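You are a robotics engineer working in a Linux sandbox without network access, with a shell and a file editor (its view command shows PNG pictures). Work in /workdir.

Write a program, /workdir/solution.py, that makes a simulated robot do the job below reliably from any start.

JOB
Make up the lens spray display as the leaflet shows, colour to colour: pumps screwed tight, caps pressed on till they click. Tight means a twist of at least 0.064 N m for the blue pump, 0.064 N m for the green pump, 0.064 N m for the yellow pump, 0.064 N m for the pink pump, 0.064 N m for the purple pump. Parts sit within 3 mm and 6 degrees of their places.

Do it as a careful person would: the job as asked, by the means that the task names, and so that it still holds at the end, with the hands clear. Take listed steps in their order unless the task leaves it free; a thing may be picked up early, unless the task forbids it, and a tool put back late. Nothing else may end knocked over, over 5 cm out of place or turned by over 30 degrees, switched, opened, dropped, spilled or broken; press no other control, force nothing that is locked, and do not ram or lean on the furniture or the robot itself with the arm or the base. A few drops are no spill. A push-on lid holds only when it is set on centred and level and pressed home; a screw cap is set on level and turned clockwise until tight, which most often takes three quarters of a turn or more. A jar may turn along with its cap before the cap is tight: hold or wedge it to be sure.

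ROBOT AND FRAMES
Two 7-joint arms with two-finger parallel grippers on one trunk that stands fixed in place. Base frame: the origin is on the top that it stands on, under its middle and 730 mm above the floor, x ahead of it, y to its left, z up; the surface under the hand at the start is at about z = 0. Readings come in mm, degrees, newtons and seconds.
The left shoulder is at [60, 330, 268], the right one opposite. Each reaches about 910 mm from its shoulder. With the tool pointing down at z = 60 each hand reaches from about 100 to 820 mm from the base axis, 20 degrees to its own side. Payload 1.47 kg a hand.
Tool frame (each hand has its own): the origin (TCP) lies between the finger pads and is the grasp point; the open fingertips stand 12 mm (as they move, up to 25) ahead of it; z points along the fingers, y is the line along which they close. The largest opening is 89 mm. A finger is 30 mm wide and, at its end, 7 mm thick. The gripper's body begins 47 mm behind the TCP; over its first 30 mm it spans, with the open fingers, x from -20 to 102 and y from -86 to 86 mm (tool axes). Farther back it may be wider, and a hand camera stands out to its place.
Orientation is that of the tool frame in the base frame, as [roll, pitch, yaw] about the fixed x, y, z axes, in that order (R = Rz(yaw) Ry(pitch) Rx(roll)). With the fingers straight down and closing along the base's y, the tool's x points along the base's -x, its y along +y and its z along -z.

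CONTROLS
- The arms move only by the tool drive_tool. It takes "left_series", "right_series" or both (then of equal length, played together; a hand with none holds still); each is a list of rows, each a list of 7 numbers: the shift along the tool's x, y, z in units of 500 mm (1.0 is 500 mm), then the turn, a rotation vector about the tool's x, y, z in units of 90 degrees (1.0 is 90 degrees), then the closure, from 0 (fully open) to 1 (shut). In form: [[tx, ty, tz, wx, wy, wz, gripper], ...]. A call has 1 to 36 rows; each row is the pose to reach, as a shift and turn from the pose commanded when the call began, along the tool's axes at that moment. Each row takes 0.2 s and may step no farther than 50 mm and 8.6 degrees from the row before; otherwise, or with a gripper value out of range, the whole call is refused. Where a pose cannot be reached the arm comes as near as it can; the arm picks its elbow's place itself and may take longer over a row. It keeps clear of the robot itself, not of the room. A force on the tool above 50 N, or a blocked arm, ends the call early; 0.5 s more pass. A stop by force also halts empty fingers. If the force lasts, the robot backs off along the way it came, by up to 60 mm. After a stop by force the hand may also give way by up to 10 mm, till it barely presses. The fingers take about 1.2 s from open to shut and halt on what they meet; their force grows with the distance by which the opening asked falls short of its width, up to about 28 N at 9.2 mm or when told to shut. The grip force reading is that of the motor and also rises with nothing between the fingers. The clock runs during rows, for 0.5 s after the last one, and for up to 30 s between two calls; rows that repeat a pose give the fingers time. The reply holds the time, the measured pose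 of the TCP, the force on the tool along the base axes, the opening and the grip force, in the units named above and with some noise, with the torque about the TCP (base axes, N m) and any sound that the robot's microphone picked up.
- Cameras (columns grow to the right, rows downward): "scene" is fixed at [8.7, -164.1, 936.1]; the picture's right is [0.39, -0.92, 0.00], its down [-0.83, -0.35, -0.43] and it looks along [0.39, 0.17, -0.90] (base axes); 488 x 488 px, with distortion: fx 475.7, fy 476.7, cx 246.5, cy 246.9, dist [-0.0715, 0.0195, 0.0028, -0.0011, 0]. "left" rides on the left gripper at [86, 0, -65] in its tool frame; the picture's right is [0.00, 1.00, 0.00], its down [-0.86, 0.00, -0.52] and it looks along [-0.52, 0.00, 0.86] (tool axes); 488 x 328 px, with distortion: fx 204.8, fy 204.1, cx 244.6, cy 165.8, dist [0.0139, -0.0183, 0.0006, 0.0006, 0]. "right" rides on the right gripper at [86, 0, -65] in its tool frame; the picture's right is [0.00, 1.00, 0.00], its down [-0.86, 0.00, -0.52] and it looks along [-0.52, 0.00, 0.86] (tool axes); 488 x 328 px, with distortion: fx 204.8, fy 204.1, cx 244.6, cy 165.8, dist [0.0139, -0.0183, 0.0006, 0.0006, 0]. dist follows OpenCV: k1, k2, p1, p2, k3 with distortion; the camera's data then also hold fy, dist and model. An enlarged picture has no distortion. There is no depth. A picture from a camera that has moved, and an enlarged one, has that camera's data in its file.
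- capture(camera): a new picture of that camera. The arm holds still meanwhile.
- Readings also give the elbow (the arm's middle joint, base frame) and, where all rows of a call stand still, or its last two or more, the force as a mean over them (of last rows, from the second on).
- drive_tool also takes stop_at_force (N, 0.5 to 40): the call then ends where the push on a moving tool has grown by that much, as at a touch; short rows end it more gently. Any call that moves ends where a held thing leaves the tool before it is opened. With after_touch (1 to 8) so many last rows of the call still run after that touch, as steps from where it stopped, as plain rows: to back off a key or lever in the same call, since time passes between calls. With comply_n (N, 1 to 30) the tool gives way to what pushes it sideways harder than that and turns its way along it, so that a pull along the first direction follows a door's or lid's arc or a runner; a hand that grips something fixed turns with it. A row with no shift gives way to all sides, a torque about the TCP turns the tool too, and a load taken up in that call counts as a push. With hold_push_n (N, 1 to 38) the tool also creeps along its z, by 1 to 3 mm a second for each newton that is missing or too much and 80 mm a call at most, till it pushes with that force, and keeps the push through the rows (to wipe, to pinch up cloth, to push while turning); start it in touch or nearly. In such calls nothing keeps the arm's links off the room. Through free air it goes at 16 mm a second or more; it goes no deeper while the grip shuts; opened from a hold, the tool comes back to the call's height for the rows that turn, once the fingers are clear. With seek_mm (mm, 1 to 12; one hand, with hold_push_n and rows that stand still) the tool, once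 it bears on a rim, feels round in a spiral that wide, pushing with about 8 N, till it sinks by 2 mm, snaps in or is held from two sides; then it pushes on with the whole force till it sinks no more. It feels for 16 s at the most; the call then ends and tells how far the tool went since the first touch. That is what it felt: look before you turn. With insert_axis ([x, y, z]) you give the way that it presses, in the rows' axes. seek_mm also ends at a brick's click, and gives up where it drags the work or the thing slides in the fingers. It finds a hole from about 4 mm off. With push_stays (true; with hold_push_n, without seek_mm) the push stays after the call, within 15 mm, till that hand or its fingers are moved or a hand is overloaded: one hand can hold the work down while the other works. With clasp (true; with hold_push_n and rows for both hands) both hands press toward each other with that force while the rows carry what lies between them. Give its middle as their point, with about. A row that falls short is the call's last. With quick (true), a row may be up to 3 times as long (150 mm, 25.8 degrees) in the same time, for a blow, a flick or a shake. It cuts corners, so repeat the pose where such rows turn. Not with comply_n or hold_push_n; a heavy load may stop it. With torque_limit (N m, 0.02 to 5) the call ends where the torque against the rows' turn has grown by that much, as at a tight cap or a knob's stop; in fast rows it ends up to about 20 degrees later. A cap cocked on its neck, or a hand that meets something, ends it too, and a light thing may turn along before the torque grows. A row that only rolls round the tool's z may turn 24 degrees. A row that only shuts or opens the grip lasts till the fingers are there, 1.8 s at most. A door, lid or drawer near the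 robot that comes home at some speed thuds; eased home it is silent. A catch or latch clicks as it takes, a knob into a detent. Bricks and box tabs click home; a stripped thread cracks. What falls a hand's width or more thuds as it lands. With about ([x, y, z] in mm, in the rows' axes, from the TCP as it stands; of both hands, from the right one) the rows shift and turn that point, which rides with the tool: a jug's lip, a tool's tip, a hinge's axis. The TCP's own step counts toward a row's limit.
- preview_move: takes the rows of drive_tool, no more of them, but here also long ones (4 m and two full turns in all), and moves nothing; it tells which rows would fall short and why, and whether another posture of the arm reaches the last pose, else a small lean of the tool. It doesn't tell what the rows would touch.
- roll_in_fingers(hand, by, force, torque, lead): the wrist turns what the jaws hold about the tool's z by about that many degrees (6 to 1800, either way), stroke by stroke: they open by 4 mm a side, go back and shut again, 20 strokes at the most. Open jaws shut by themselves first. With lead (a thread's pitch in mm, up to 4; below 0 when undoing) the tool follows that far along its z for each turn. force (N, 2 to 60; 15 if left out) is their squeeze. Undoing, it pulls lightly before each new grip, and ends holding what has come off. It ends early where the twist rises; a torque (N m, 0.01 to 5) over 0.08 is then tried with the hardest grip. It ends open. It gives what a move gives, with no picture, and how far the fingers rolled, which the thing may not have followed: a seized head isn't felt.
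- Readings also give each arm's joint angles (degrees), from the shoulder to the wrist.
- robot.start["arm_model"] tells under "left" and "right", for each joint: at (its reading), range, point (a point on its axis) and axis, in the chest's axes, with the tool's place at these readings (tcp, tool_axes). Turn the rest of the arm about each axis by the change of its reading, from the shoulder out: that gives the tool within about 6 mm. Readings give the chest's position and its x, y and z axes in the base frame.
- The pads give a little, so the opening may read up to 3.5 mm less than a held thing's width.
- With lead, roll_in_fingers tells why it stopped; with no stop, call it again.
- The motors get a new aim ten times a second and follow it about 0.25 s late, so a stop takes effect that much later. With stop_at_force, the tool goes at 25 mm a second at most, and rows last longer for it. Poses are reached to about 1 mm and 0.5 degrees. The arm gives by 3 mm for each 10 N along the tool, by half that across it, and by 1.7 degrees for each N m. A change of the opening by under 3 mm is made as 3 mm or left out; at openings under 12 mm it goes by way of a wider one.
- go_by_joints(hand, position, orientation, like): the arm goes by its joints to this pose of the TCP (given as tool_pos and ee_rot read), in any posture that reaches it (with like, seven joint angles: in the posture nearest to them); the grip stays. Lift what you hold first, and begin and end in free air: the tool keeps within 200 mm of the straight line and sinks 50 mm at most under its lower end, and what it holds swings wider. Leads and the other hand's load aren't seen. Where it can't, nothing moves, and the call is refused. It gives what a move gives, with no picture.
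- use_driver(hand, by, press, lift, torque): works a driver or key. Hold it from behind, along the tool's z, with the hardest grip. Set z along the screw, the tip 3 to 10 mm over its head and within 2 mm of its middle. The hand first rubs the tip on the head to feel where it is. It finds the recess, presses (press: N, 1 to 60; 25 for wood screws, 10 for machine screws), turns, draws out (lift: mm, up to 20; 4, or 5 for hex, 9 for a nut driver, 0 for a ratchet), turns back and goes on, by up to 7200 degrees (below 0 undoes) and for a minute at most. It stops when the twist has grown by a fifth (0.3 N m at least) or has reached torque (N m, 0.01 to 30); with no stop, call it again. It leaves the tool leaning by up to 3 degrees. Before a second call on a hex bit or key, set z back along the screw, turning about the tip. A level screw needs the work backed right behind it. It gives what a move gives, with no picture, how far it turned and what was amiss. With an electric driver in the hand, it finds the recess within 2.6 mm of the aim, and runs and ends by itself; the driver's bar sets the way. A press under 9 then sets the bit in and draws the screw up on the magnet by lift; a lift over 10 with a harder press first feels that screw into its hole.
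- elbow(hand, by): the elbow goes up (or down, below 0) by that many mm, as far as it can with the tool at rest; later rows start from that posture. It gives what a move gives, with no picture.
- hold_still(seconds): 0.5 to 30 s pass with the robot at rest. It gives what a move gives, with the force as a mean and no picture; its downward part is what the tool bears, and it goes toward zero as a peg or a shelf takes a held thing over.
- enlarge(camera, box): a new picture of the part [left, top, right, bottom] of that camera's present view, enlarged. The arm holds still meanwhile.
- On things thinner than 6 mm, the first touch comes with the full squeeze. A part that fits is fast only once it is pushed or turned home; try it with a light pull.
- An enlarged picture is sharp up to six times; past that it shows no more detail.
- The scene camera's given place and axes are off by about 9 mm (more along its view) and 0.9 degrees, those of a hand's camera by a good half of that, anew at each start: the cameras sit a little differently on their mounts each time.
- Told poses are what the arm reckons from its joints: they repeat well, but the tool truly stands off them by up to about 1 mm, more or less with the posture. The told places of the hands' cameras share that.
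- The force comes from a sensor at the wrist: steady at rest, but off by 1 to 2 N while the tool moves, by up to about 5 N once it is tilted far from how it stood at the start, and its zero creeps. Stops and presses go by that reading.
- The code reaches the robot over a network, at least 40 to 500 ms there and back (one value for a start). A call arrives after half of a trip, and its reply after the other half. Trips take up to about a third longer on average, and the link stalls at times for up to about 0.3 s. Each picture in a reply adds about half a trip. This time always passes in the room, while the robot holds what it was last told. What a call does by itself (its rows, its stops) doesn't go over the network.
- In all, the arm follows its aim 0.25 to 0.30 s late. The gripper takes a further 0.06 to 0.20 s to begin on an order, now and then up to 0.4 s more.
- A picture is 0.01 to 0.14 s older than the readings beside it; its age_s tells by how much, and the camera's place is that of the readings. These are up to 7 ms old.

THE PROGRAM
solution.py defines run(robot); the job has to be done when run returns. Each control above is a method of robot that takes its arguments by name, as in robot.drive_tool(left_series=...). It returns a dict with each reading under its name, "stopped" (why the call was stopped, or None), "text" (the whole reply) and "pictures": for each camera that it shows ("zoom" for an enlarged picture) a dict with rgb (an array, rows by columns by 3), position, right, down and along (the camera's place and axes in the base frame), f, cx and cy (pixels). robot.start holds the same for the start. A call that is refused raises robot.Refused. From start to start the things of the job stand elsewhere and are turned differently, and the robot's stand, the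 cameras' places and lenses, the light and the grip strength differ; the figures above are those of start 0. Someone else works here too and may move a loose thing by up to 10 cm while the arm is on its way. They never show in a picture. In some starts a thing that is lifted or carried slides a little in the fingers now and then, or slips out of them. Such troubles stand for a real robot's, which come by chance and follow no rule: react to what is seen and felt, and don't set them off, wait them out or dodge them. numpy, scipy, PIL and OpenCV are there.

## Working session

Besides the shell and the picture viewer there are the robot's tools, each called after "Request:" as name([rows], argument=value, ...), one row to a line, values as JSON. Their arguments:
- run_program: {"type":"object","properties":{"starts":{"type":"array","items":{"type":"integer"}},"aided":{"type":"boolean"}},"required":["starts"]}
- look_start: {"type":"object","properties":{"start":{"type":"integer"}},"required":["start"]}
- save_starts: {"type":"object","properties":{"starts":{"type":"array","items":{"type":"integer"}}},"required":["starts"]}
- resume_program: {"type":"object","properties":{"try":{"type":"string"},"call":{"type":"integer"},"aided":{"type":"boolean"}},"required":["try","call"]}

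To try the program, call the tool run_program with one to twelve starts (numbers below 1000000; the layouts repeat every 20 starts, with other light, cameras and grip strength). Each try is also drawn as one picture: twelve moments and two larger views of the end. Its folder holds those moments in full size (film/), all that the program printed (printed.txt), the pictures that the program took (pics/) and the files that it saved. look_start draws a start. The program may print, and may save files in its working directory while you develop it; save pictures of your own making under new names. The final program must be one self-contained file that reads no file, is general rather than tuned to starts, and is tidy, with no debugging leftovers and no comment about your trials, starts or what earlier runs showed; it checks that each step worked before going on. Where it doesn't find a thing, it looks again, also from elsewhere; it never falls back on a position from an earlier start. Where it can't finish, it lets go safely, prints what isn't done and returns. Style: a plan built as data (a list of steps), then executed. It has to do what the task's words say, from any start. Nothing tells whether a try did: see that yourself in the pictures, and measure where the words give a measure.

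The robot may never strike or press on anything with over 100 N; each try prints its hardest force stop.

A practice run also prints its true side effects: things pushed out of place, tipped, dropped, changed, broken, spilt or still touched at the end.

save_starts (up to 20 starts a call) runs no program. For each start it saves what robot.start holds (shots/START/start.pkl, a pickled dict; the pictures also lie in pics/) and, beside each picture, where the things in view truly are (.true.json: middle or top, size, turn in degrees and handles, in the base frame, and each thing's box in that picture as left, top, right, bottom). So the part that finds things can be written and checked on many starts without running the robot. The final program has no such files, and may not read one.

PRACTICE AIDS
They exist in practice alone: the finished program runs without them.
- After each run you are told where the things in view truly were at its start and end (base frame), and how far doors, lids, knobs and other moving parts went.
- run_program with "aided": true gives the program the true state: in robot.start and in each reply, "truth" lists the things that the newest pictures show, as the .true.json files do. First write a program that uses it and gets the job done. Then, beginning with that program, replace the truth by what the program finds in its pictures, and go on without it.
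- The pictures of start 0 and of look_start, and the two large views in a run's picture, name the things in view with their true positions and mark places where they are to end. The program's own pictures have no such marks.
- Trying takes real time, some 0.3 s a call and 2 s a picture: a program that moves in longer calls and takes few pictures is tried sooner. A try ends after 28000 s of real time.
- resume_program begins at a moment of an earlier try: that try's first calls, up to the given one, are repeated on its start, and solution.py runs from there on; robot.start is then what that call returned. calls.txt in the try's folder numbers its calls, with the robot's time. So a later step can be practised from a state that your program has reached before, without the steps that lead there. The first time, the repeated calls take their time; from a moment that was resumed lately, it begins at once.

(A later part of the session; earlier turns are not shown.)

```bash
cd /workdir; sed 's/the commanded pose.*//; s/the force on the tool changed by as much as was asked/force/' runs/026_start25/trace.txt | cut -c1-210 | sed -n '1,175p'
```

```text
   1    0.0 STEP survey 1
  36   50.2   refind blue bottle 0.66 24 [0. 0. 0. 0. 0. 0.]  err [ 0.6  0.6 -0.5] tilt 0/0
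  36   50.2   refind green bottle 0.69 24 [0. 0. 0. 0. 0. 0.]  err [ 0.7  0.6 -0.5] tilt 0/0
  36   50.2   refind yellow bottle 0.60 24 [0. 0. 0. 0. 0. 0.]  err [-0.1  0.2 -0.5] tilt 0/0
  36   50.2   refind pink bottle 0.65 24 [0. 0. 0. 0. 0. 0.]  err [ 0.6 -0.2 -0.5] tilt 0/0
  36   50.2   refind purple bottle 0.64 24 [0. 0. 0. 0. 0. 0.]  err [ 0.3  0.4 -0.5] tilt 0/0
  36   50.2   refind blue pump 0.68 24 [0. 0. 0. 0. 0. 0.]  err [ 0.1  1.  -0.6] tilt 90/90
  36   50.2   refind green pump 0.74 24 [0. 0. 0. 0. 0. 0.]  err [-0.4  0.4 -0.5] tilt 92/90
  36   50.2   refind yellow pump 0.73 24 [0. 0. 0. 0. 0. 0.]  err [ 0.6  1.1 -0.1] tilt 91/90
  36   50.2   refind pink pump 0.80 24 [0. 0. 0. 0. 0. 0.]  err [-0.2  0.5 -0.7] tilt 90/90
  36   50.2   refind purple pump 0.75 24 [0. 0. 0. 0. 0. 0.]  err [ 0.1 -0.6 -0.9] tilt 91/90
  36   50.2   refind blue cap 0.68 24 [0. 0. 0. 0. 0. 0.]  err [ 0.1 -0.3 -0. ] tilt 0/0
  36   50.2   refind green cap 0.79 24 [0. 0. 0. 0. 0. 0.]  err [ 0.6 -0.  -0. ] tilt 0/0
  36   50.2   refind yellow cap 0.75 24 [0. 0. 0. 0. 0. 0.]  err [-0.1 -0.  -0. ] tilt 0/0
  36   50.2   refind pink cap 0.80 24 [0. 0. 0. 0. 0. 0.]  err [-0.7  0.3 -0. ] tilt 0/0
  36   50.2   refind purple cap 0.75 24 [0. 0. 0. 0. 0. 0.]  
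  36   50.2 STEP clear round block 1
  36   50.2 STEP seat bottle blue 1
  36   50.2 TAKE blue bottle left lean 0 0 at [399.6 271.6   0. ]
  40   85.0   refind blue bottle 0.86 2 [ 0.1 -0.2 -0.   0.  -0.   0.8]  err [ 0.8  0.6 -0.5] tilt 0/0
  41   90.5     l drive {'stop_at_force': 5} [400.  271.6  65.2] w 52.10 F [-0.3  0.  -0.4] M [-0.01, -0.05, 0.0] []
  42   91.9   gripped 27.90 [-0.1  0.   0.6  0.   0.   0. ]
  45   98.7   in hand blue bottle 0.93 1 [-0.1  0.   0.1  0.2 -0.6  0. ] err [ 0.1 -1.1 -0.4] tilt 1/0
  45   98.7   refind block 0.72 1 [ 0.4 -0.1 -0.   0.  -0.  -0.1]  err [-0.2 -0.1 -0.4] tilt 0/0
  45   98.7   sight [ 0.3  0.2 -0.7  0.  -0.1  0.1]
  45   98.7   watch purple cap 0.37 1 [ 1.  -0.1 -0.   0.   0.   0. ]  
  46  103.7     l drive {'stop_at_force': 5} [367.6 120.  100. ] w 27.90 F [-0.4  0.1 -0.8] M [-0.02, -0.07, 0.0] []
  48  103.7   in hand blue bottle 0.87 2 [ 0.3  0.1 -0.2 -0.   0.2  0. ] err [-0.3 -0.6  0.4] tilt 0/1
  48  103.7   refind block 0.89 2 [ 0.5  0.3  0.  -0.   0.   0.1]  err [ 0.1 -0.6 -0.4] tilt 0/0
  48  103.7   sight [-0.2 -0.   0.2 -0.1  0.1  0. ]
  49  108.5     l drive {'stop_at_force': 3} [369.  118.6  73.6] w 27.90 F [-0.5  0.   0. ] M [0.01, -0.05, 0.01] ["stopped in row 13 (left hand): force; 
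  53  111.2   refind block 0.88 2 [-0.5  0.  -0.  -0.   0.  -0.3]  err [ 0.1 -0.1 -0.4] tilt 0/0
  53  111.2   sight [ 0.2  0.  -0.3 -0.   0.2  0. ]
  53  111.2   offset blue bottle 0.80 0.54 [369.0, 120.0, 47.0] 0
  53  111.2 STEP seat bottle green 1
  53  111.2 TAKE green bottle left lean 0 0 at [323.7 291.3   0. ]
  57  115.8   refind green bottle 0.85 2 [-0.9 -0.3 -0.   0.   0.   0.8]  err [-0.2  0.1 -0.5] tilt 0/0
  58  121.2     l drive {'stop_at_force': 5} [322.2 291.7  65.2] w 52.50 F [-0.2  0.  -0.5] M [0.0, -0.04, 0.0] []
  59  122.8   gripped 27.90 [-0.7 -0.   0.6  0.   0.   0. ]
  62  126.6   in hand green bottle 0.93 1 [-0.4 -0.   0.4 -0.1 -0.5  0.1] err [ 0.4  1.2 -0.3] tilt 1/0
  62  126.6   refind block 0.89 1 [-0.   0.  -0.   0.  -0.   0.2]  err [ 0.2 -0.1 -0.4] tilt 0/0
  62  126.6   sight [ 0.   0.  -0.   0.1 -0.1 -0. ]
  62  126.6   watch blue cap 0.32 1 [ 0.  0.  0.  0.  0. -0.]  err [ 0.8  0.1 -0. ] tilt 0/0
  62  126.6   watch yellow cap 0.34 1 [-0.5 -0.8 -0.  -0.   0.  -0. ]  err [ 0.8 -0.6 -0. ] tilt 0/0
  63  131.6     l drive {'stop_at_force': 5} [367.9  71.  100.2] w 27.90 F [-0.4 -0.1 -0.7] M [0.0, -0.05, 0.0] []
  65  131.6   in hand green bottle 0.85 2 [ 0.3  0.  -0.3 -0.2 -0.6  0. ] err [-0.3  0.8 -0.6] tilt 1/0
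  65  131.6   refind block 0.93 2 [-0.3 -0.2  0.   0.   0.   0.1]  err [-0.   0.3 -0.4] tilt 0/0
  65  131.6   sight [ 0.1 -0.   0.3  0.  -0.   0. ]
  66  134.6     l drive {'stop_at_force': 3} [368.3  70.4  92.6] w 27.90 F [-0.7  0.3  0.1] M [0.02, -0.06, 0.01] ["stopped in row 6 (left hand): force; 
  67  141.2     l drive {'hold_push_n': 5, 'seek_mm': 3} [368.5  73.3  73.6] w 27.90 F [-0.5  0.1  0.3] M [0.0, -0.05, 0.0] ['the left tool went since the first touch: [0.0, 2.9, -19.3]', 'stopped in row 3 (lef
  68  142.4     l drive {'stop_at_force': 3} [368.5  73.3  73.6] w 27.90 F [-0.7  0.   0.1] M [0.04, -0.04, 0.01] ["stopped in row 2 (left hand): force; 
  72  145.2   refind block 0.87 2 [ 0.4 -0.   0.   0.   0.  -0.2]  err [-0.  -0.1 -0.4] tilt 0/0
  72  145.2   sight [ 0.1  0.   0.4  0.1 -0.1  0. ]
  72  145.2   offset green bottle 0.64 -0.60 [368.0, 70.0, 47.0] 0
  72  145.2 STEP seat bottle yellow 1
  72  145.2 TAKE yellow bottle left lean 0 0 at [296.1  82.5  -0. ]
  76  149.7   refind yellow bottle 0.83 2 [-0.3 -0.5 -0.  -0.   0.   0.5]  err [-0.1 -0.  -0.5] tilt 0/0
  76  149.7   watch purple cap 0.37 2 [ 0.1 -0.2 -0.   0.   0.  -0. ]  
  77  155.1     l drive {'stop_at_force': 5} [295.5  82.9  66.2] w 52.50 F [-0.1 -0.1 -0.4] M [0.02, -0.02, 0.0] []
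  78  156.8   gripped 27.90 [-0.2  0.  -0.4  0.   0.   0. ]
  81  161.2   in hand yellow bottle 0.89 1 [-0.4  0.1  0.1 -0.1 -0.7  0. ] err [-0.   0.6 -0.4] tilt 1/0
  81  161.2   refind block 0.89 1 [-0.2 -0.1  0.   0.  -0.   0.1]  err [-0.1  0.1 -0.4] tilt 0/0
  81  161.2   sight [ 0.1 -0.   0.4  0.1  0.   0. ]
  81  161.2   watch blue cap 0.29 1 [ 0.  0.  0. -0. -0. -0.]  err [ 0.7 -0.1 -0. ] tilt 0/0
  81  161.2   watch yellow cap 0.32 1 [ 0.  0.  0.  0.  0. -0.]  err [ 1.3  0.  -0. ] tilt 0/0
  82  165.9     l drive {'stop_at_force': 5} [368.4  20.7 101.1] w 27.90 F [-0.3 -0.2 -0.6] M [0.03, -0.05, 0.01] []
  84  165.9   in hand yellow bottle 0.83 2 [ 0.3  0.  -0.1  0.2  0.3 -0. ] err [-0.6  0.6 -0.6] tilt 0/1
  84  165.9   refind block 0.93 2 [-0.2  0.1  0.   0.  -0.   0.1]  err [-0.   0.3 -0.4] tilt 0/0
  84  165.9   sight [ 0.1 -0.   0.3  0.  -0.   0. ]
  85  169.2     l drive {'stop_at_force': 3} [367.8  19.3  93.5] w 27.90 F [ 0.1  0.2 -0.4] M [0.04, 0.01, 0.0] ["stopped in row 6 (left hand): force; 
  86  174.8     l drive {'hold_push_n': 5, 'seek_mm': 3} [368.6  20.2  74.3] w 27.90 F [ 0.4 -0.4  0.3] M [0.0, -0.02, 0.0] ['the left tool went since the first touch: [0.5, 0.6, -19.3]', 'stopped in row 3 (lef
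  87  175.9     l drive {'stop_at_force': 3} [368.6  20.2  74.3] w 27.90 F [ 0.  -0.2  0.2] M [0.02, 0.0, 0.0] ["stopped in row 1 (left hand): force; 
  91  178.8   refind block 0.83 2 [ 0.  -0.6  0.  -0.   0.   0. ]  err [-0.6  0.3 -0.4] tilt 0/0
  91  178.8   sight [ 0.1 -0.   0.5 -0.  -0.1  0. ]
  91  178.8   offset yellow bottle 0.77 0.36 [368.0, 20.0, 47.0] 0
  91  178.8 STEP seat bottle pink 1
  91  178.8 TAKE pink bottle left lean 10 10 at [260.2 279.3  -0. ]
  95  183.9   refind pink bottle 0.89 2 [ 0.5 -0.6 -0.  -0.  -0.   0.5]  err [ 0.7 -1.2 -0.5] tilt 0/0
  96  189.8     l drive {'stop_at_force': 5} [261.  277.9  68.8] w 52.50 F [ 0.1  0.1 -0.8] M [-0.01, 0.02, 0.0] []
  97  191.3   gripped 27.90 [ 1.   0.  -0.6  0.  -0.   0. ]
 100  196.6   in hand pink bottle 0.90 1 [ 0.1  0.   0.1  0.1 -0.4  0.1] err [-0.7  0.5 -0. ] tilt 1/0
 100  196.6   refind block 0.87 1 [ 0.3  0.4  0.   0.  -0.  -0.1]  err [-0.2  0.  -0.4] tilt 0/0
 100  196.6   sight [ 0.  -0.   0.2  0.   0.   0. ]
 100  196.6   watch blue pump 0.51 1 [ 0.  -0.2 -2.8 -0.1  0.  -0. ]  err [-0.3  3.2 -0.6] tilt 90/90
 100  196.6   watch green pump 0.49 1 [ 0.1  0.1 -5.6 -0.2  0.  -0. ]  err [-5.1  3.1 -0.5] tilt 92/90
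 100  196.6   watch blue cap 0.32 1 [ 0.  0.  0. -0. -0. -0.]  err [ 0.7 -0.1 -0. ] tilt 0/0
 100  196.6   watch green cap 0.36 1 [-0.2 -0.7 -0.  -0.   0.  -0. ]  err [ 0.5 -0.7 -0. ] tilt 0/0
 101  201.7     l drive {'stop_at_force': 5} [367.6 -28.6 103.1] w 27.90 F [-0.3 -0.6 -0.5] M [0.08, -0.05, 0.01] []
 103  201.7   in hand pink bottle 0.84 2 [ 0.6  0.  -0.5 -0.  -0.1  0. ] err [-0.5 -0.2  0.3] tilt 0/1
 103  201.7   refind block 0.91 2 [-0.3  0.1 -0.   0.  -0.   0. ]  err [-0.1  0.3 -0.4] tilt 0/0
 103  201.7   sight [ 0.  -0.  -0.1  0.  -0.1  0. ]
 104  205.0     l drive {'stop_at_force': 3} [368.4 -28.8  95.6] w 27.90 F [-0.2 -0.2  0. ] M [0.09, -0.05, 0.01] ["stopped in row 6 (left hand): force; 
 105  210.5     l drive {'hold_push_n': 5, 'seek_mm': 3} [368.5 -29.2  76.7] w 27.90 F [-0.3 -0.5  0.6] M [0.03, -0.04, 0.01] ['the left tool went since the first touch: [-0.2, -0.5, -18.6]', 'stopped in row 3 
 106  211.7     l drive {'stop_at_force': 3} [368.5 -29.1  76.8] w 27.90 F [-0.3 -0.1  0.5] M [0.06, -0.02, 0.01] ["stopped in row 2 (left hand): force; 
 110  214.6   refind block 0.77 2 [ 0.1 -0.2  0.  -0.  -0.   0. ]  err [-0.3  0.2 -0.4] tilt 0/0
 110  214.6   sight [ 0.1 -0.   0.2 -0.  -0.1  0. ]
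 110  214.6   offset pink bottle 0.73 -0.04 [368.0, -30.0, 47.0] 0
 110  214.6 STEP seat bottle purple 1
 110  214.6 TAKE purple bottle left lean 0 0 at [480.9 206.7  -0. ]
 114  218.3   refind purple bottle 0.82 2 [-0.5  0.9 -0.   0.  -0.   0.3]  err [ 0.   0.2 -0.5] tilt 0/0
 114  218.3   watch purple pump 0.33 2 [-0.   0.4  0.3  0.6  0.   0. ]  err [ 0.  -1.5 -0.9] tilt 91/90
 115  224.5     l drive {'stop_at_force': 5} [479.9 207.3  66.2] w 52.50 F [ 0.  -0.4 -0.7] M [0.05, 0.0, 0.0] []
 116  226.2   gripped 27.90 [-0.1  0.  -0.4  0.   0.   0. ]
 119  229.8   in hand purple bottle 0.91 1 [-0.6  0.   0.3  0.1 -0.4  0. ] err [ 0.2  0.9 -0. ] tilt 0/0
 119  229.8   refind block 0.80 1 [ 0.5  0.2 -0.   0.   0.   0.1]  err [-0.1 -0.3 -0.4] tilt 0/0
 119  229.8   sight [-0.2  0.1 -0.3  0.   0.1 -0. ]
 119  229.8   watch blue pump 0.43 1 [ 0.  -0.3 -3.2  0.5 -0.   0. ]  err [-0.6  6.3 -0.6] tilt 90/90
 119  229.8   watch green pump 0.44 1 [ 0.1 -0.2 -2.5 -0.2  0.  -0. ]  err [-7.3  4.4 -0.5] tilt 92/90
 119  229.8   watch green cap 0.37 1 [ 0.3 -0.6 -0.   0.   0.   0. ]  err [ 0.6 -1.4 -0. ] tilt 0/0
 120  235.6     l drive {'stop_at_force': 5} [365.7 -81.9 100.6] w 27.90 F [ 0.1 -0.2 -0.7] M [0.02, 0.01, 0.0] []
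 122  235.6   in hand purple bottle 0.85 2 [ 0.4  0.  -0.3 -0.  -0.1  0. ] err [-0.4  0.3 -0.1] tilt 0/0
 122  235.6   refind block 0.81 2 [-0.8 -0.1  0.  -0.  -0.  -0. ]  err [-0.3  0.5 -0.4] tilt 0/0
 122  235.6   sight [ 0.2 -0.   0.4 -0.  -0.  -0. ]
 123  238.8     l drive {'stop_at_force': 3} [368.7 -79.5  93.2] w 27.90 F [-0.3 -0.2 -0.3] M [0.04, 0.01, 0.0] ["stopped in row 6 (left hand): force; 
 124  244.2     l drive {'hold_push_n': 5, 'seek_mm': 3} [367.5 -80.1  74.3] w 27.90 F [ 0.1 -0.2 -0.2] M [0.04, 0.0, 0.0] ['the left tool went since the first touch: [-1.0, -0.5, -18.9]', 'stopped in row 3 (le
 125  245.3     l drive {'stop_at_force': 3} [367.5 -80.1  74.3] w 27.90 F [-0.1 -0.1 -0.2] M [0.04, 0.01, 0.0] ["stopped in row 1 (left hand): force; 
 129  248.0   refind block 0.80 2 [ 0.5 -0.2  0.   0.  -0.  -0.3]  err [-0.4 -0.1 -0.4] tilt 0/0
 129  248.0   sight [ 0.3 -0.1  0.5 -0.  -0.1  0. ]
 129  248.0   offset purple bottle 0.74 -0.22 [368.0, -80.0, 47.0] 0
 129  248.0 STEP fit pump blue 1
 129  248.0 !! fit pump blue : the blue pump is hard to get at
 129  248.0 STEP fit pump green 1
 129  248.0 TAKE green pump left lean 22 70 at [256.6 -10.8  11.3]
 133  253.1   refind green pump 0.83 2 [-0.2  0.9  7.8  0.4 -0.   0. ]  err [-0.4  0.7 -0.5] tilt 92/90
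 134  258.7     l drive {'stop_at_force': 5} [278.  -25.7  30.7] w 47.20 F [ 0.3 -0.2 -1.3] M [0.06, 0.1, 0.0] []
 135  260.1   gripped 22.90 [-0.1 -0.  -0.3 -0.  -0.  -0. ]
 139  265.8   in hand green pump 0.08 1 [ 5.4  0.2  2.4 -0.1 24.5  0.1] err [-11.8   0.5 -13.2] tilt 24/2
 139  265.8   refind block 0.05 1 [-0.  0. -0. -0. -0. -0.] LOST err [-0.4 -0.1 -0.4] tilt 0/0
 139  265.8 !! fit pump green : the block is not where it was
 139  265.8 recover
 142  271.5   in hand green pump 0.22 1 [-2.   0.1  1.6  0.  -2.8 -0.1] err [-1.8 -0.5 -3.4] tilt 87/89
 143  276.4     l drive {'stop_at_force': 5} [237.8 -11.2  46.6] w 22.90 F [ 0.   0.2 -0.6] M [-0.03, -0.03, -0.01] []
 144  279.1     l drive {'stop_at_force': 2.5} [238.2 -13.8  31.1] w 22.90 F [-0.2  0.1 -0.1] M [-0.04, -0.05, -0.02] ["stopped in row 9 (left hand): force; 
 146  281.8 search ['block']
 155  296.7 STEP fit pump yellow 1
 155  296.7 TAKE yellow pump left lean 51 40 at [485.6 276.4  11.8]
 159  302.4   refind yellow pump 0.91 2 [-0.  -0.1  0.1 -0.3  0.  -0. ]  err [ 0.2  0.2 -0.1] tilt 91/90
 160  307.8     l drive {'stop_at_force': 5} [466.  268.4  30.3] w 46.80 F [-0.1  1.7 -1.3] M [-0.12, -0.16, -0.2] []
 161  309.2   gripped 22.90 [ 0.4 -0.  -0.5  0.   0.  -0. ]
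 164  314.7   in hand yellow pump 0.28 1 [ 12.   -0.1  -8.1   0.  -16.6   0. ] err [ 5.7 -5.9  4.1] tilt 17/1
 164  314.7   refind block 0.60 1 [-0.  -0.3  0.   0.   0.   0.1]  err [-0.3  0.1 -0.4] tilt 0/0
 164  314.7   sight [-0.1  0.  -0.   0.   0.1 -0. ]
 164  314.7   watch green pump 0.39 1 [ 0.  -2.2 -0.  -0.7  0.  -0. ]  err [1.3 0.3 0.7] tilt 90/90
 164  314.7   watch pink pump 0.33 1 [ 0. -0.  0.  0. -0.  0.]  err [-0.4 -0.  -0.7] tilt 90/90
 164  314.7   watch blue cap 0.21 1 [ 0. -0. -0. -0.  0. -0.]  err [-0.1 -0.4 -0. ] tilt 0/0
 164  314.7   watch green cap 0.36 1 [ 0.1  0.  -0.  -0.   0.   0. ]  err [ 0.6 -0.6 -0. ] tilt 0/0
 165  318.1     l drive {'stop_at_force': 5} [382.    6.6 161.4] w 22.90 F [ 0.3 -0.1 -2.7] M [0.18, 0.23, 0.01] []
 167  318.1   in hand yellow pump 0.09 2 [ 7.4 -0.  13.4  0.1 23.9 -0.1] err [  8.2  -7.  -21. ] tilt 24/1
 167  318.1   refind block 0.68 2 [-0.2  0.   0.   0.   0.  -0.1]  err [-0.2  0.3 -0.4] tilt 0/0
 167  318.1   sight [ 0.1 -0.   0.   0.   0.2 -0.1]
 168  324.8     l drive {'stop_at_force': 3} [381.    6.3 105.1] w 22.90 F [ 0.4  0.5 -2.8] M [0.12, 0.24, 0.04] ["stopped in row 24 (left hand): force; 
 170  327.5 SCREW yellow pump left 320.00
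 174  332.9   refind block 0.73 2 [0.5 0.5 0.  0.  0.  0.3]  err [ 0.3 -0.2 -0.4] tilt 0/0
 174  332.9   sight [-0.1 -0.   0.3  0.1  0.1  0. ]
 174  332.9   offset yellow pump 0.61 4.65 [368.0, 21.0, 73.0] 0
 174  332.9   refind block 0.67 2 [-0. -0.  0.  0.  0. -0.]  err [ 0.3 -0.2 -0.4] tilt 0/0
 174  332.9   sight [-0.1 -0.   0.3  0.1  0.1  0. ]
 175  338.3     l drive {'stop_at_force': 5} [367.9  19.8 107.6] w 31.90 F [-0.1 -0.2 -0.4] M [0.03, -0.01, -0.01] []
 177  345.8     l drive {'hold_push_n': 4, 'torque_limit': 0.11} [368.4  19.4 104.9] w 22.50 F [0.1 1.  3.5] M [0.09, 0.01, 0.0] []
 180  351.6     l drive {'stop_at_force': 5} [368.6  19.5 104.8] w 31.50 F [ 0.  -0.3 -0.7] M [0.04, -0.01, -0.01] []
 182  359.1     l drive {'hold_push_n': 4, 'torque_limit': 0.11} [368.9  19.3 101.8] w 22.90 F [-0.5  0.2  3.3] M [0.01, 0.01, 0.01] []
 185  364.9     l drive {'stop_at_force': 5} [367.5  19.3 102. ] w 31.90 F [-0.1  0.1 -0.5] M [-0.01, -0.02, -0.01] []
 187  368.5     l drive {'hold_push_n': 4, 'torque_limit': 0.11} [368.5  19.9 101.2] w 22.50 F [-0.2 -0.3 -0.1] M [0.01, 0.01, -0.01] ['stopped in row 8 (left hand): the torque grew by the amount asked; 
 191  371.2   refind block 0.43 2 [ 0.2 -0.4 -0.  -0.   0.  -0.3]  err [-0.1 -0.4 -0.4] tilt 0/0
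 191  371.2   sight [-0.  -0.  -0.1 -0.1  0.1 -0. ]
 191  371.2   offset yellow pump 0.55 0.04 [368.0, 20.0, 67.0] 0
 191  371.2 STEP fit pump pink 1
 191  371.2 TAKE pink pump left lean 20 70 at [377.4 209.5  11.3]
 195  378.4   refind pink pump 0.85 2 [-0.   0.3  0.2  0.1  0.   0. ]  err [-0.1  0.2 -0.7] tilt 90/90
 195  378.4   watch blue pump 0.52 2 [-0.   0.6  4.9 -0.1  0.  -0. ]  err [ 0.1  1.5 -0.6] tilt 90/90
 196  383.8     l drive {'stop_at_force': 5} [394.4 203.2  30.8] w 31.50 F [ 0.  -0.4 -1.1] M [0.06, 0.05, -0.02] []
 197  385.0   gripped 22.90 [ 0.5 -0.  -0.  -0.  -0.  -0. ]
 200  389.6   in hand pink pump 0.15 1 [ 0.8  0.1  1.  -0.  23.8  0.1] err [-10.5  -2.6  -7.3] tilt 24/1
 200  389.6   refind block 0.07 1 [-0.  0.  0.  0. -0. -0.] LOST err [-0.1 -0.4 -0.4] tilt 0/0
 200  389.6 !! fit pump pink : the block is not where it was
```

```bash
cd /workdir; ls; wc -l src/*.py; cat src/a_geometry.py src/b_motion.py
```

```text
dev
last.sh
mont.py
pics
runs
shots
solution.py
src
start0
truth.py
  200 src/a_geometry.py
  295 src/b_motion.py
  282 src/c_vision.py
  124 src/d_models.py
  180 src/e_finding.py
  176 src/f_bench.py
  186 src/g_grasps.py
  239 src/h_handling.py
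  157 src/i_steps.py
   72 src/j_plan.py
 1911 total
"""Makes up the lens spray display: bottles, pumps, caps and header card.

Lengths are in mm, angles in degrees, forces in N. A pose is a 4 x 4 matrix in the base frame.
"""
from collections import Counter
from dataclasses import dataclass, field
from functools import lru_cache
from itertools import islice, product

import cv2
import numpy as np
from scipy.ndimage import gaussian_filter1d, map_coordinates
from scipy.optimize import least_squares, linear_sum_assignment
from scipy.spatial.transform import Rotation

HANDS = ("left", "right")
COLOURS = ("blue", "green", "yellow", "pink", "purple")


class Trouble(Exception):
    """A step did not go as planned; it may be tried again."""


# ---------------------------------------------------------------- poses

def shift(x=0.0, y=0.0, z=0.0):
    pose = np.eye(4)
    pose[:3, 3] = x, y, z
    return pose


def turn(x=0.0, y=0.0, z=0.0):
    """The turn by a rotation vector."""
    pose = np.eye(4)
    pose[:3, :3] = Rotation.from_rotvec([x, y, z], degrees=True).as_matrix()
    return pose


def inverse(pose):
    return np.linalg.inv(pose)


def apply(pose, points):
    return np.asarray(points, float) @ pose[:3, :3].T + pose[:3, 3]


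def apply_all(poses, points):
    return points @ poses[:, :3, :3].transpose(0, 2, 1) + poses[:, None, :3, 3]


def rotvec(pose):
    return Rotation.from_matrix(pose[..., :3, :3]).as_rotvec(degrees=True)


def norm(v):
    return np.linalg.norm(v, axis=-1)


def heading(v):
    return float(np.degrees(np.arctan2(v[1], v[0])))


def lean(pose):
    """How far the pose's z is from upright."""
    return float(np.degrees(np.arccos(np.clip(pose[2, 2], -1, 1))))


def roll_pitch_yaw(pose):
    yaw, pitch = heading(pose[:, 0]), heading((norm(pose[:2, 0]), -pose[2, 0]))
    return [heading((turn(y=-pitch) @ turn(z=-yaw) @ pose)[1:3, 1]), pitch, yaw]


def wrap(angle, period=360.0):
    return (angle + period / 2) % period - period / 2


def flat(x, y, yaw=0.0, z=0.0):
    return shift(x, y, z) @ turn(z=yaw)


def between(a, b, part):
    """The pose that lies a part of the way from a to b."""
    step = inverse(a) @ b
    return a @ shift(*step[:3, 3] * part) @ turn(*rotvec(step) * part)


def aim(yaw=0.0, tilt=0.0):
    """Fingers down, camera looking toward yaw; tilt swings the fingers toward the camera's side."""
    return turn(z=yaw) @ turn(y=180 + tilt)


# ---------------------------------------------------------------- the arms

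FULL_OPENING = 89.0
FINGER_HALF_WIDTH = 16.0

# Spheres round the links of the outstretched arm: link, x, y, z from the shoulder, radius.
LINK_SPHERES = np.array(
    [(0, 0, 0, z, 50) for z in (-235, -195, -155, -115)]
    + [(1, 0, 0, z, 50) for z in (-75, -35, 0)]
    + [(2, 0, y, z, 48) for y, z in ((45, 0), (85, 0), (85, 55), (80, 110), (40, 110), (0, 110), (0, 155))]
    + [(3, x, 0, z, 48) for x, z in ((0, 200), (25, 245), (52, 293))]
    + [(4, x, y, z, 45) for x, y, z in ((52, -45, 293), (52, -85, 293), (15, -85, 335), (-25, -80, 380),
                                       (-25, -40, 380), (-25, 0, 380), (-25, 0, 425))]
    + [(5, -25, y, z, r) for y, z, r in ((0, 470, 42), (-25, 515, 38), (-60, 550, 34), (-70, 590, 34), (-60, 635, 42))]
    + [(6, x, 0, z, 43) for x, z in ((-25, 635), (-65, 635), (-101, 610), (-101, 650), (-101, 690))]
    + [(7, -101, 0, 730, 42)], float)


def fingertip(width):
    """How far the fingertips stand ahead of the TCP at this opening."""
    return float(np.sqrt(55.0 ** 2 - (width / 2 - 8.9) ** 2) - 30.0)


@lru_cache(maxsize=None)
def hand_spheres(width):
    """Spheres that fill the gripper at this opening: x, y, z in the tool frame, radius."""
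    tip, pad = fingertip(width), width / 2
    knuckle = np.array([pad + 11, tip - 46])
    elbow = np.array([np.interp(width, (0, 40, 89), (40, 61, 78)), np.interp(width, (0, 40, 89), (-46, -48, -65))])
    half = [(x, pad + 3.5, tip - z, 3.5) for x in np.linspace(-12.5, 12.5, 5) for z in (3.5, 9, 16, 24, 32, 39)]
    half += [(x, pad + y, tip - 0.5, 0.5) for x in (-14.5, 14.5) for y in (0.5, 6.5)]
    half += [(x, pad + 9, tip - z, 4.5) for x in (-4, 4) for z in (13, 21, 29, 37)]
    half += [(x, *knuckle, 8) for x in (-8, 8)]
    half += [(0, *(knuckle + (elbow - knuckle) * k), 9) for k in (0.33, 0.66, 1.0)]
    half += [(0, (elbow[0] + 50) / 2, elbow[1] - 14, 10), (0, 33, -66, 23), (0, 28, -95, 29), (0, 15, -125, 36)]
    half += [(-45, 7, z, 17) for z in (-88, -108)]
    middle = [(0, 0, -66, 23), (0, 0, -95, 29), (91, 0, -79, 24), (50, 0, -110, 9), (66, 0, -100, 9)]
    return np.array(half + [(x, -y, z, r) for x, y, z, r in half] + middle, float)


class Arm:
    """Forward and inverse kinematics of one arm, for many postures at once."""

    def __init__(self, model, chest):
        axes = np.array(model["axis"]) @ chest[:3, :3].T
        axes /= norm(axes)[:, None]
        points = apply(chest, model["point"])
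        self.set_joints(axes, points)
        upright = self.links(-np.array([model["at"]]))[0]
        tool = chest @ shift(*model["tcp"])
        tool[:3, :3] = Rotation.from_matrix(chest[:3, :3] @ np.transpose(model["tool_axes"])).as_matrix()
        self.tool_upright = upright[7] @ tool
        self.set_joints(np.einsum("jab,jb->ja", upright[:7, :3, :3], axes),
                        np.array([apply(link, point) for link, point in zip(upright, points)]))
        self.low, self.high = np.transpose(model["range"])
        self.shoulder = self.points[0]
        self.side = np.sign(self.shoulder[1] - chest[1, 3])
        self.sphere_link = LINK_SPHERES[:, 0].astype(int)
        self.sphere_centres = self.shoulder + LINK_SPHERES[:, 1:4] * (1, -self.side, 1) @ chest[:3, :3].T

    def set_joints(self, axes, points):
        self.axes, self.points = axes, points
        self.twists = np.zeros((7, 4, 4))
        self.twists[:, :3, :3] = np.cross(np.eye(3), axes[:, None])
        self.twists[:, :3, 3] = np.cross(points, axes)

    def links(self, joints):
        """For each posture, how the base and the seven links have moved from the outstretched arm."""
        angles = np.radians(joints)[..., None, None]
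        steps = np.eye(4) + np.sin(angles) * self.twists + (1 - np.cos(angles)) * (self.twists @ self.twists)
        chain = [np.broadcast_to(np.eye(4), (len(joints), 4, 4))]
        for j in range(7):
            chain.append(chain[-1] @ steps[:, j])
        return np.stack(chain, 1)

    def tool(self, joints):
        return self.links(joints)[:, 7] @ self.tool_upright

    def spheres(self, joints):
        """The centres of the link spheres, and the tool's pose, for each posture."""
        links = self.links(joints)
        moved = links[:, self.sphere_link]
        centres = np.einsum("nsab,sb->nsa", moved[..., :3, :3], self.sphere_centres) + moved[..., :3, 3]
        return centres, links[:, 7] @ self.tool_upright

    def slack(self, joints):
        """How far each posture is from the nearest end of a joint's range."""
        return np.minimum(joints - self.low, self.high - joints).min(-1)

    def solve(self, poses, seeds, rounds=40, ease=0.0):
        """Postures near the seeds that reach the poses, and which of them do. Ease leads off the joints' ends."""
        joints = np.array(seeds, float)
        middle, span = (self.low + self.high) / 2, (self.high - self.low) / 2
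        for k in range(rounds + 1):
            links = self.links(joints)
            tool = links[:, 7] @ self.tool_upright
            error = np.c_[(poses[..., :3, 3] - tool[:, :3, 3]) / 300,
                          np.radians(rotvec(poses[..., :3, :3] @ tool[:, :3, :3].transpose(0, 2, 1)))]
            if k == rounds:
                return joints, norm(error) < 2e-3
            axes = np.einsum("njab,jb->nja", links[:, :7, :3, :3], self.axes)
            points = np.einsum("njab,jb->nja", links[:, :7, :3, :3], self.points) + links[:, :7, :3, 3]
            jacobian = np.concatenate([np.cross(axes, tool[:, None, :3, 3] - points) / 300, axes], 2)
            pull = -ease * ((joints - middle) / span) ** 5 * (k < rounds - 6)
            error -= np.einsum("nja,nj->na", jacobian, pull)
            gram = jacobian.transpose(0, 2, 1) @ jacobian + 1e-3 * np.eye(6)
            step = np.degrees((jacobian @ np.linalg.solve(gram, error[..., None]))[..., 0] + pull)
            step /= np.maximum(1, abs(step).max(1) / 25)[:, None]
            joints = np.clip(joints + step, self.low + 2, self.high - 2)


# ---------------------------------------------------------------- keeping clear

LINK_MARGIN = 8.0
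TRAVEL_MARGIN = 14.0
JOINT_SLACK = 8.0
LEAST_WRIST_BEND = 15.0
MOST_LEAN_OF_BOTTLE = 25.0


def box(pose, low, high, is_round=False):
    """A solid: the frame of its middle, its half sizes, and whether it is round about its z."""
    low, high = np.array(low, float), np.array(high, float)
    return pose @ shift(*(low + high) / 2), (high - low) / 2, is_round


# The camera mast on the trunk.
MAST = [box(shift(), (-45, -45, 0), (45, 45, 90)), box(shift(), (-135, -27, 70), (78, 27, 118)),
        box(shift(-25, 0, 110) @ turn(y=-14), (-32, -18, 0), (32, 18, 900))]
WRIST = np.array([[0, 0, -150, 54.0]])
NO_ARM = np.array([[0, 0, 5000, 1.0]])


class Space:
    """The room as one arm meets it, with a given opening and load."""

    def __init__(self, arm, solids, other_arm, width, load=None):
        self.arm, self.other_arm = arm, other_arm
        poses, self.halves, self.is_round = map(np.array, zip(*solids))
        self.frames = inverse(poses)
        reach = np.einsum("nab,nb->na", abs(poses[:, :3, :3]), self.halves)
        self.lows, self.highs = poses[:, :3, 3] - reach, poses[:, :3, 3] + reach
        self.hand = hand_spheres(round(width))
        if load is not None:
            self.hand = np.vstack([self.hand, load])
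        self.bulky = (self.hand[:, 3] > 8) | (np.arange(len(self.hand)) % 7 == 0)

    def room_gap(self, centres, radii):
        """For each set of spheres, the least gap to the table and the solids; 40 stands for ample."""
        points, radii = centres.reshape(-1, 3), np.tile(radii, len(centres))
        gaps = np.minimum((points[:, 2] - radii) * np.where(radii < 5, 4, 1), 40.0)
        low, high = points - radii[:, None] - 40, points + radii[:, None] + 40
        for k in np.flatnonzero(((self.lows < high.max(0)) & (self.highs > low.min(0))).all(1)):
            near = np.flatnonzero((low[:, 2] < self.highs[k, 2]) & (high[:, 1] > self.lows[k, 1])
                                  & (low[:, 1] < self.highs[k, 1]) & (high[:, 0] > self.lows[k, 0])
                                  & (low[:, 0] < self.highs[k, 0]))
            local = abs(apply(self.frames[k], points[near]))
            if self.is_round[k]:
                local[:, 0], local[:, 1] = norm(local[:, :2]), 0
            out = local - self.halves[k]
            distance = norm(np.maximum(out, 0)) + np.minimum(out.max(1), 0)
            gaps[near] = np.minimum(gaps[near], distance - radii[near])
        return gaps.reshape(len(centres), -1).min(1)

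    @staticmethod
    def sphere_gap(a, a_radii, b, b_radii):
        square = (a * a).sum(-1)[..., None] + (b * b).sum(-1)[..., None, :] - 2 * a @ np.swapaxes(b, -1, -2)
        return (np.sqrt(np.maximum(square, 0)) - a_radii[:, None] - b_radii).min((-1, -2))

    def hand_centres(self, poses):
        return apply_all(poses, self.hand[:, :3])

    def hand_gap(self, poses):
        centres = self.hand_centres(np.asarray(poses))
        to_other = self.sphere_gap(centres[:, self.bulky], self.hand[self.bulky, 3],
                                   self.other_arm[:, :3], self.other_arm[:, 3])
        return np.minimum(self.room_gap(centres, self.hand[:, 3]), to_other - LINK_MARGIN)

    def link_gap(self, joints):
        """The least gap of the links to the room, to the other arm and to their own arm, less a margin."""
        centres, tool = self.arm.spheres(joints)
        link, radii = self.arm.sphere_link, LINK_SPHERES[:, 4]
        moving, outer, inner = link >= 2, link >= 6, link <= 3
        hand, hand_radii = self.hand_centres(tool)[:, self.bulky], self.hand[self.bulky, 3]
        forearm = (link == 4) | (link == 5)
        return np.min([
            self.room_gap(centres[:, moving], radii[moving]) - LINK_MARGIN,
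            self.sphere_gap(centres[:, moving], radii[moving], self.other_arm[:, :3], self.other_arm[:, 3]) - 20,
            self.sphere_gap(centres[:, outer], radii[outer], centres[:, inner], radii[inner]),
            self.sphere_gap(centres[:, forearm], radii[forearm], centres[:, link <= 1], radii[link <= 1]),
            self.sphere_gap(centres[:, link == 5], radii[link == 5], centres[:, link == 2], radii[link == 2]) + 10,
            self.sphere_gap(hand, hand_radii, centres[:, link <= 5], radii[link <= 5]) - LINK_MARGIN], 0)

    def follow(self, joints, poses):
        """Leads postures along straight moves through the poses: where they end, and their least slack."""
        slack = self.arm.slack(joints)
        for a, b in zip(poses, poses[1:]):
            step = inverse(a) @ b
            parts = int(max(norm(step[:3, 3]) / 35, norm(rotvec(step)) / 20)) + 1
            for k in range(1, parts + 1):
                if not (slack > 0).any():
                    return joints, slack
                before = joints
                joints, reached = self.arm.solve(between(a, b, k / parts), joints, rounds=4)
                smooth = abs(joints - before).max(1) < 32
                slack = np.where(reached & smooth & (self.link_gap(joints) > 0),
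                                 np.minimum(slack, self.arm.slack(joints)), -1)
        return joints, slack

    def postures(self, poses, near):
        """Postures at the first pose from which the arm can go straight through the others, best first."""
        natural = np.array([[50, -20, -20, 120, -10, 75, 0], [75, -35, -50, 125, -25, 85, 0],
                            [10, -20, 25, 125, 10, 75, 0], [40, 20, 0, 90, 0, 70, 0],
                            [100, -50, -75, 130, -50, 90, 0], [-20, -55, 65, 135, 45, 90, 0],
                            [50, -10, -20, 130, -70, 50, 0], [50, -10, 0, 130, 70, 50, 0],
                            [0, -60, 0, 150, 0, 100, 0], [95, 20, -10, 100, 0, 70, 0]], float)
        seeds = np.vstack([near, near] + [natural + (0, 0, 0, 0, 0, 0, roll) for roll in (-120, 0, 120)])
        seeds[1, 6] *= -1
        joints, reached = self.arm.solve(poses[0], seeds, rounds=28, ease=0.12)
        joints = joints[reached & (joints[:, 5] > LEAST_WRIST_BEND)]
        if len(joints):
            joints = joints[self.link_gap(joints) > 4]
        if not len(joints):
            return joints
        _, slack = self.follow(joints, poses)
        odd = (abs(joints - natural[0]) * (0.5, 0.6, 0.6, 0.3, 0.6, 0.3, 0.1)).sum(1)
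        cost = odd + 0.25 * abs(joints - near).max(1) + 4 * np.maximum(0, 30 - slack)
        cost += 4 * np.maximum(0, 30 - abs(joints[:, 5]))
        good = slack > JOINT_SLACK
        return joints[good][np.argsort(cost[good])]

    def route(self, start, goal, rng, upright=None):
        """Postures between which the joints can go straight from start to goal, or None.

        Upright is a direction in the tool frame that has to keep pointing up."""
        arm = self.arm
        ends = np.array([start, goal])
        margin = min(TRAVEL_MARGIN, 0.7 * self.hand_gap(arm.tool(ends)).min() - 0.5)
        link_margin = min(0.0, self.link_gap(ends).min() - 2)

        def clear(joints):
            tool = arm.tool(joints)
            far = np.minimum(*(norm(tool[:, :3, 3] - end[:3, 3]) for end in arm.tool(ends)))
            good = self.hand_gap(tool) > np.minimum(TRAVEL_MARGIN, margin + 0.15 * far)
            if upright is not None:
                good &= tool[:, 2, :3] @ upright > np.cos(np.radians(MOST_LEAN_OF_BOTTLE))
            return good & (self.link_gap(joints) > link_margin)

        def free(a, b):
            line = np.linspace(a, b, int(abs(b - a).max() / 1.5) + 3)[1:-1]
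            return all(clear(line[k::4]).all() for k in (2, 0, 1, 3) if len(line[k::4]))

        nodes, known = ends, {}
        for spread in (None, 0, 15, 35, 60):
            if spread is not None:
                parts = np.r_[0, 0, 0, 1, 1, 1, rng.random(24)][:, None]
                seeds = start + (goal - start) * parts + rng.normal(0, 1, (30, 7)) * spread
                poses = arm.tool(seeds)
                poses[:, 2, 3] = np.maximum(poses[:, 2, 3], ends_height := arm.tool(ends)[:, 2, 3].min())
                poses[:, 2, 3] += np.tile([40, 100, 190], 10) * (poses[:, 2, 3] < ends_height + 250)
                if upright is not None:
                    for pose in poses:
                        right = Rotation.align_vectors([0, 0, 1], pose[:3, :3] @ upright)[0]
                        pose[:3, :3] = right.as_matrix() @ pose[:3, :3]
                more, reached = arm.solve(poses, seeds, rounds=12)
                nodes = np.vstack([nodes, more[reached & clear(more)]])
            for _ in range(40):
                path = self.shortest(nodes, known)
                if path is None:
                    break
                for i, j in zip(path, path[1:]):
                    if (i, j) not in known:
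                        known[i, j] = known[j, i] = free(nodes[i], nodes[j])
                if all(known[edge] for edge in zip(path, path[1:])):
                    return nodes[path]
        return None

    @staticmethod
    def shortest(nodes, known):
        """The shortest way from node 0 to node 1 over edges not known to be blocked."""
        cost = norm((nodes[:, None] - nodes) * (1, 1, 1, 1, 0.7, 0.7, 0.4)) + 25
        for edge, is_free in known.items():
            cost[edge] = cost[edge] * 0.8 if is_free else np.inf
        total = np.r_[0, np.full(len(nodes) - 1, np.inf)]
        came = np.zeros(len(nodes), int)
        for _ in range(5):
            offer = total[:, None] + cost
            came = np.where(offer.min(0) < total, offer.argmin(0), came)
            total = np.minimum(total, offer.min(0))
        if not np.isfinite(total[1]):
            return None
        path = [1]
        while path[0]:
            path.insert(0, came[path[0]])
        return path


# ---------------------------------------------------------------- moving

class Link:
    """The line to the robot; it keeps the newest readings."""

    def __init__(self, robot):
        self.robot, self.reading = robot, robot.start

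    def call(self, control, **arguments):
        try:
            reply = getattr(self.robot, control)(**arguments)
        except self.robot.Refused as why:
            raise Trouble(f"{control} was refused: {why}") from None
        if "left_tool_pos" in reply:
            self.reading = reply
        return reply


class Hand:
    """One arm with its gripper and camera: readings and plain moves."""

    def __init__(self, link, name):
        start = link.robot.start
        chest = shift(*start["chest position"])
        chest[:3, :3] = np.transpose(start["chest axes"])
        self.link, self.name = link, name
        self.arm = Arm(start["arm_model"][name], chest)
        self.closure = float(np.clip(1 - self.width / FULL_OPENING, 0, 1))
        self.mount = None       # the camera's pose in the tool frame
        self.cast = None        # the camera's colour cast
        self.parking = None     # the posture in which the arm is out of the way
        self.load = None        # the thing in the fingers
        self.grasp = None       # the tool's pose in that thing's frame

    def read(self, what):
        return np.array(self.link.reading[f"{self.name}_{what}"], float)

    @property
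    def pose(self):
        pose = shift(*self.read("tool_pos"))
        pose[:3, :3] = Rotation.from_euler("xyz", self.read("ee_rot"), degrees=True).as_matrix()
        return pose

    @property
    def joints(self):
        return self.read("joint angles")

    @property
    def width(self):
        return float(self.read("gripper_width"))

    @property
    def push(self):
        """How hard the tool presses downward."""
        return float(self.read("contact_force")[2])

    def spheres(self, joints):
        centres, tool = self.arm.spheres(joints[None])
        hand = hand_spheres(round(self.width))
        hand = hand[(hand[:, 3] > 8) | (np.arange(len(hand)) % 5 == 0)]
        return np.r_[np.c_[centres[0], LINK_SPHERES[:, 4]], np.c_[apply(tool[0], hand[:, :3]), hand[:, 3] + 4]]

    def play(self, shifts, turns, **options):
        rows = np.c_[np.divide(shifts, 500), np.divide(turns, 90), np.full(len(shifts), self.closure)]
        return self.link.call("drive_tool", **{f"{self.name}_series": rows.round(6).tolist()}, **options)

    def drive(self, poses, **options):
        """Plays any number of poses as rows, till one is stopped."""
        for first in range(0, len(poses), 36):
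            steps = inverse(self.pose) @ np.array(poses[first:first + 36])
            reply = self.play(steps[:, :3, 3], rotvec(steps), **options)
            if reply["stopped"]:
                break
        return reply

    def roll(self, angle, pace, **options):
        """Turns about the tool's z, at most pace degrees a row."""
        turns = np.linspace((0, 0, 0), (0, 0, angle), int(np.ceil(abs(angle) / pace)) + 1)[1:]
        return self.play(np.zeros_like(turns), turns, **options)

    def line(self, *goals, pace=30.0, turn_pace=7.0, **options):
        """Goes straight through the goals, at most pace mm and turn_pace degrees a row."""
        poses = []
        for a, b in zip((self.pose, *goals), goals):
            step = inverse(a) @ b
            count = int(max(norm(step[:3, 3]) / pace, norm(rotvec(step)) / turn_pace)) + 1
            poses += [between(a, b, k / count) for k in range(1, count + 1)]
        return self.drive(poses, **options)

    def rise(self, height, **options):
        return self.line(shift(z=height) @ self.pose, **options)

    def grip(self, width):
        self.closure = float(np.clip(1 - width / FULL_OPENING, 0, 1))
        return self.drive([self.pose])

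    def swing(self, joints):
        """Goes to a posture by the joints; where that is refused, by rows along the same way."""
        pose = self.arm.tool(joints[None])[0]
        try:
            return self.link.call("go_by_joints", hand=self.name, position=pose[:3, 3].tolist(),
                                  orientation=roll_pitch_yaw(pose), like=joints.tolist())
        except Trouble:
            way = self.arm.tool(np.linspace(self.joints, joints, 200))
            steps = inverse(way[:-1]) @ way[1:]
            rows = np.cumsum(np.maximum(norm(steps[:, :3, 3]) / 30, norm(rotvec(steps)) / 6))
            return self.drive([*way[1:][np.diff(rows.astype(int), prepend=0) > 0], pose])
```

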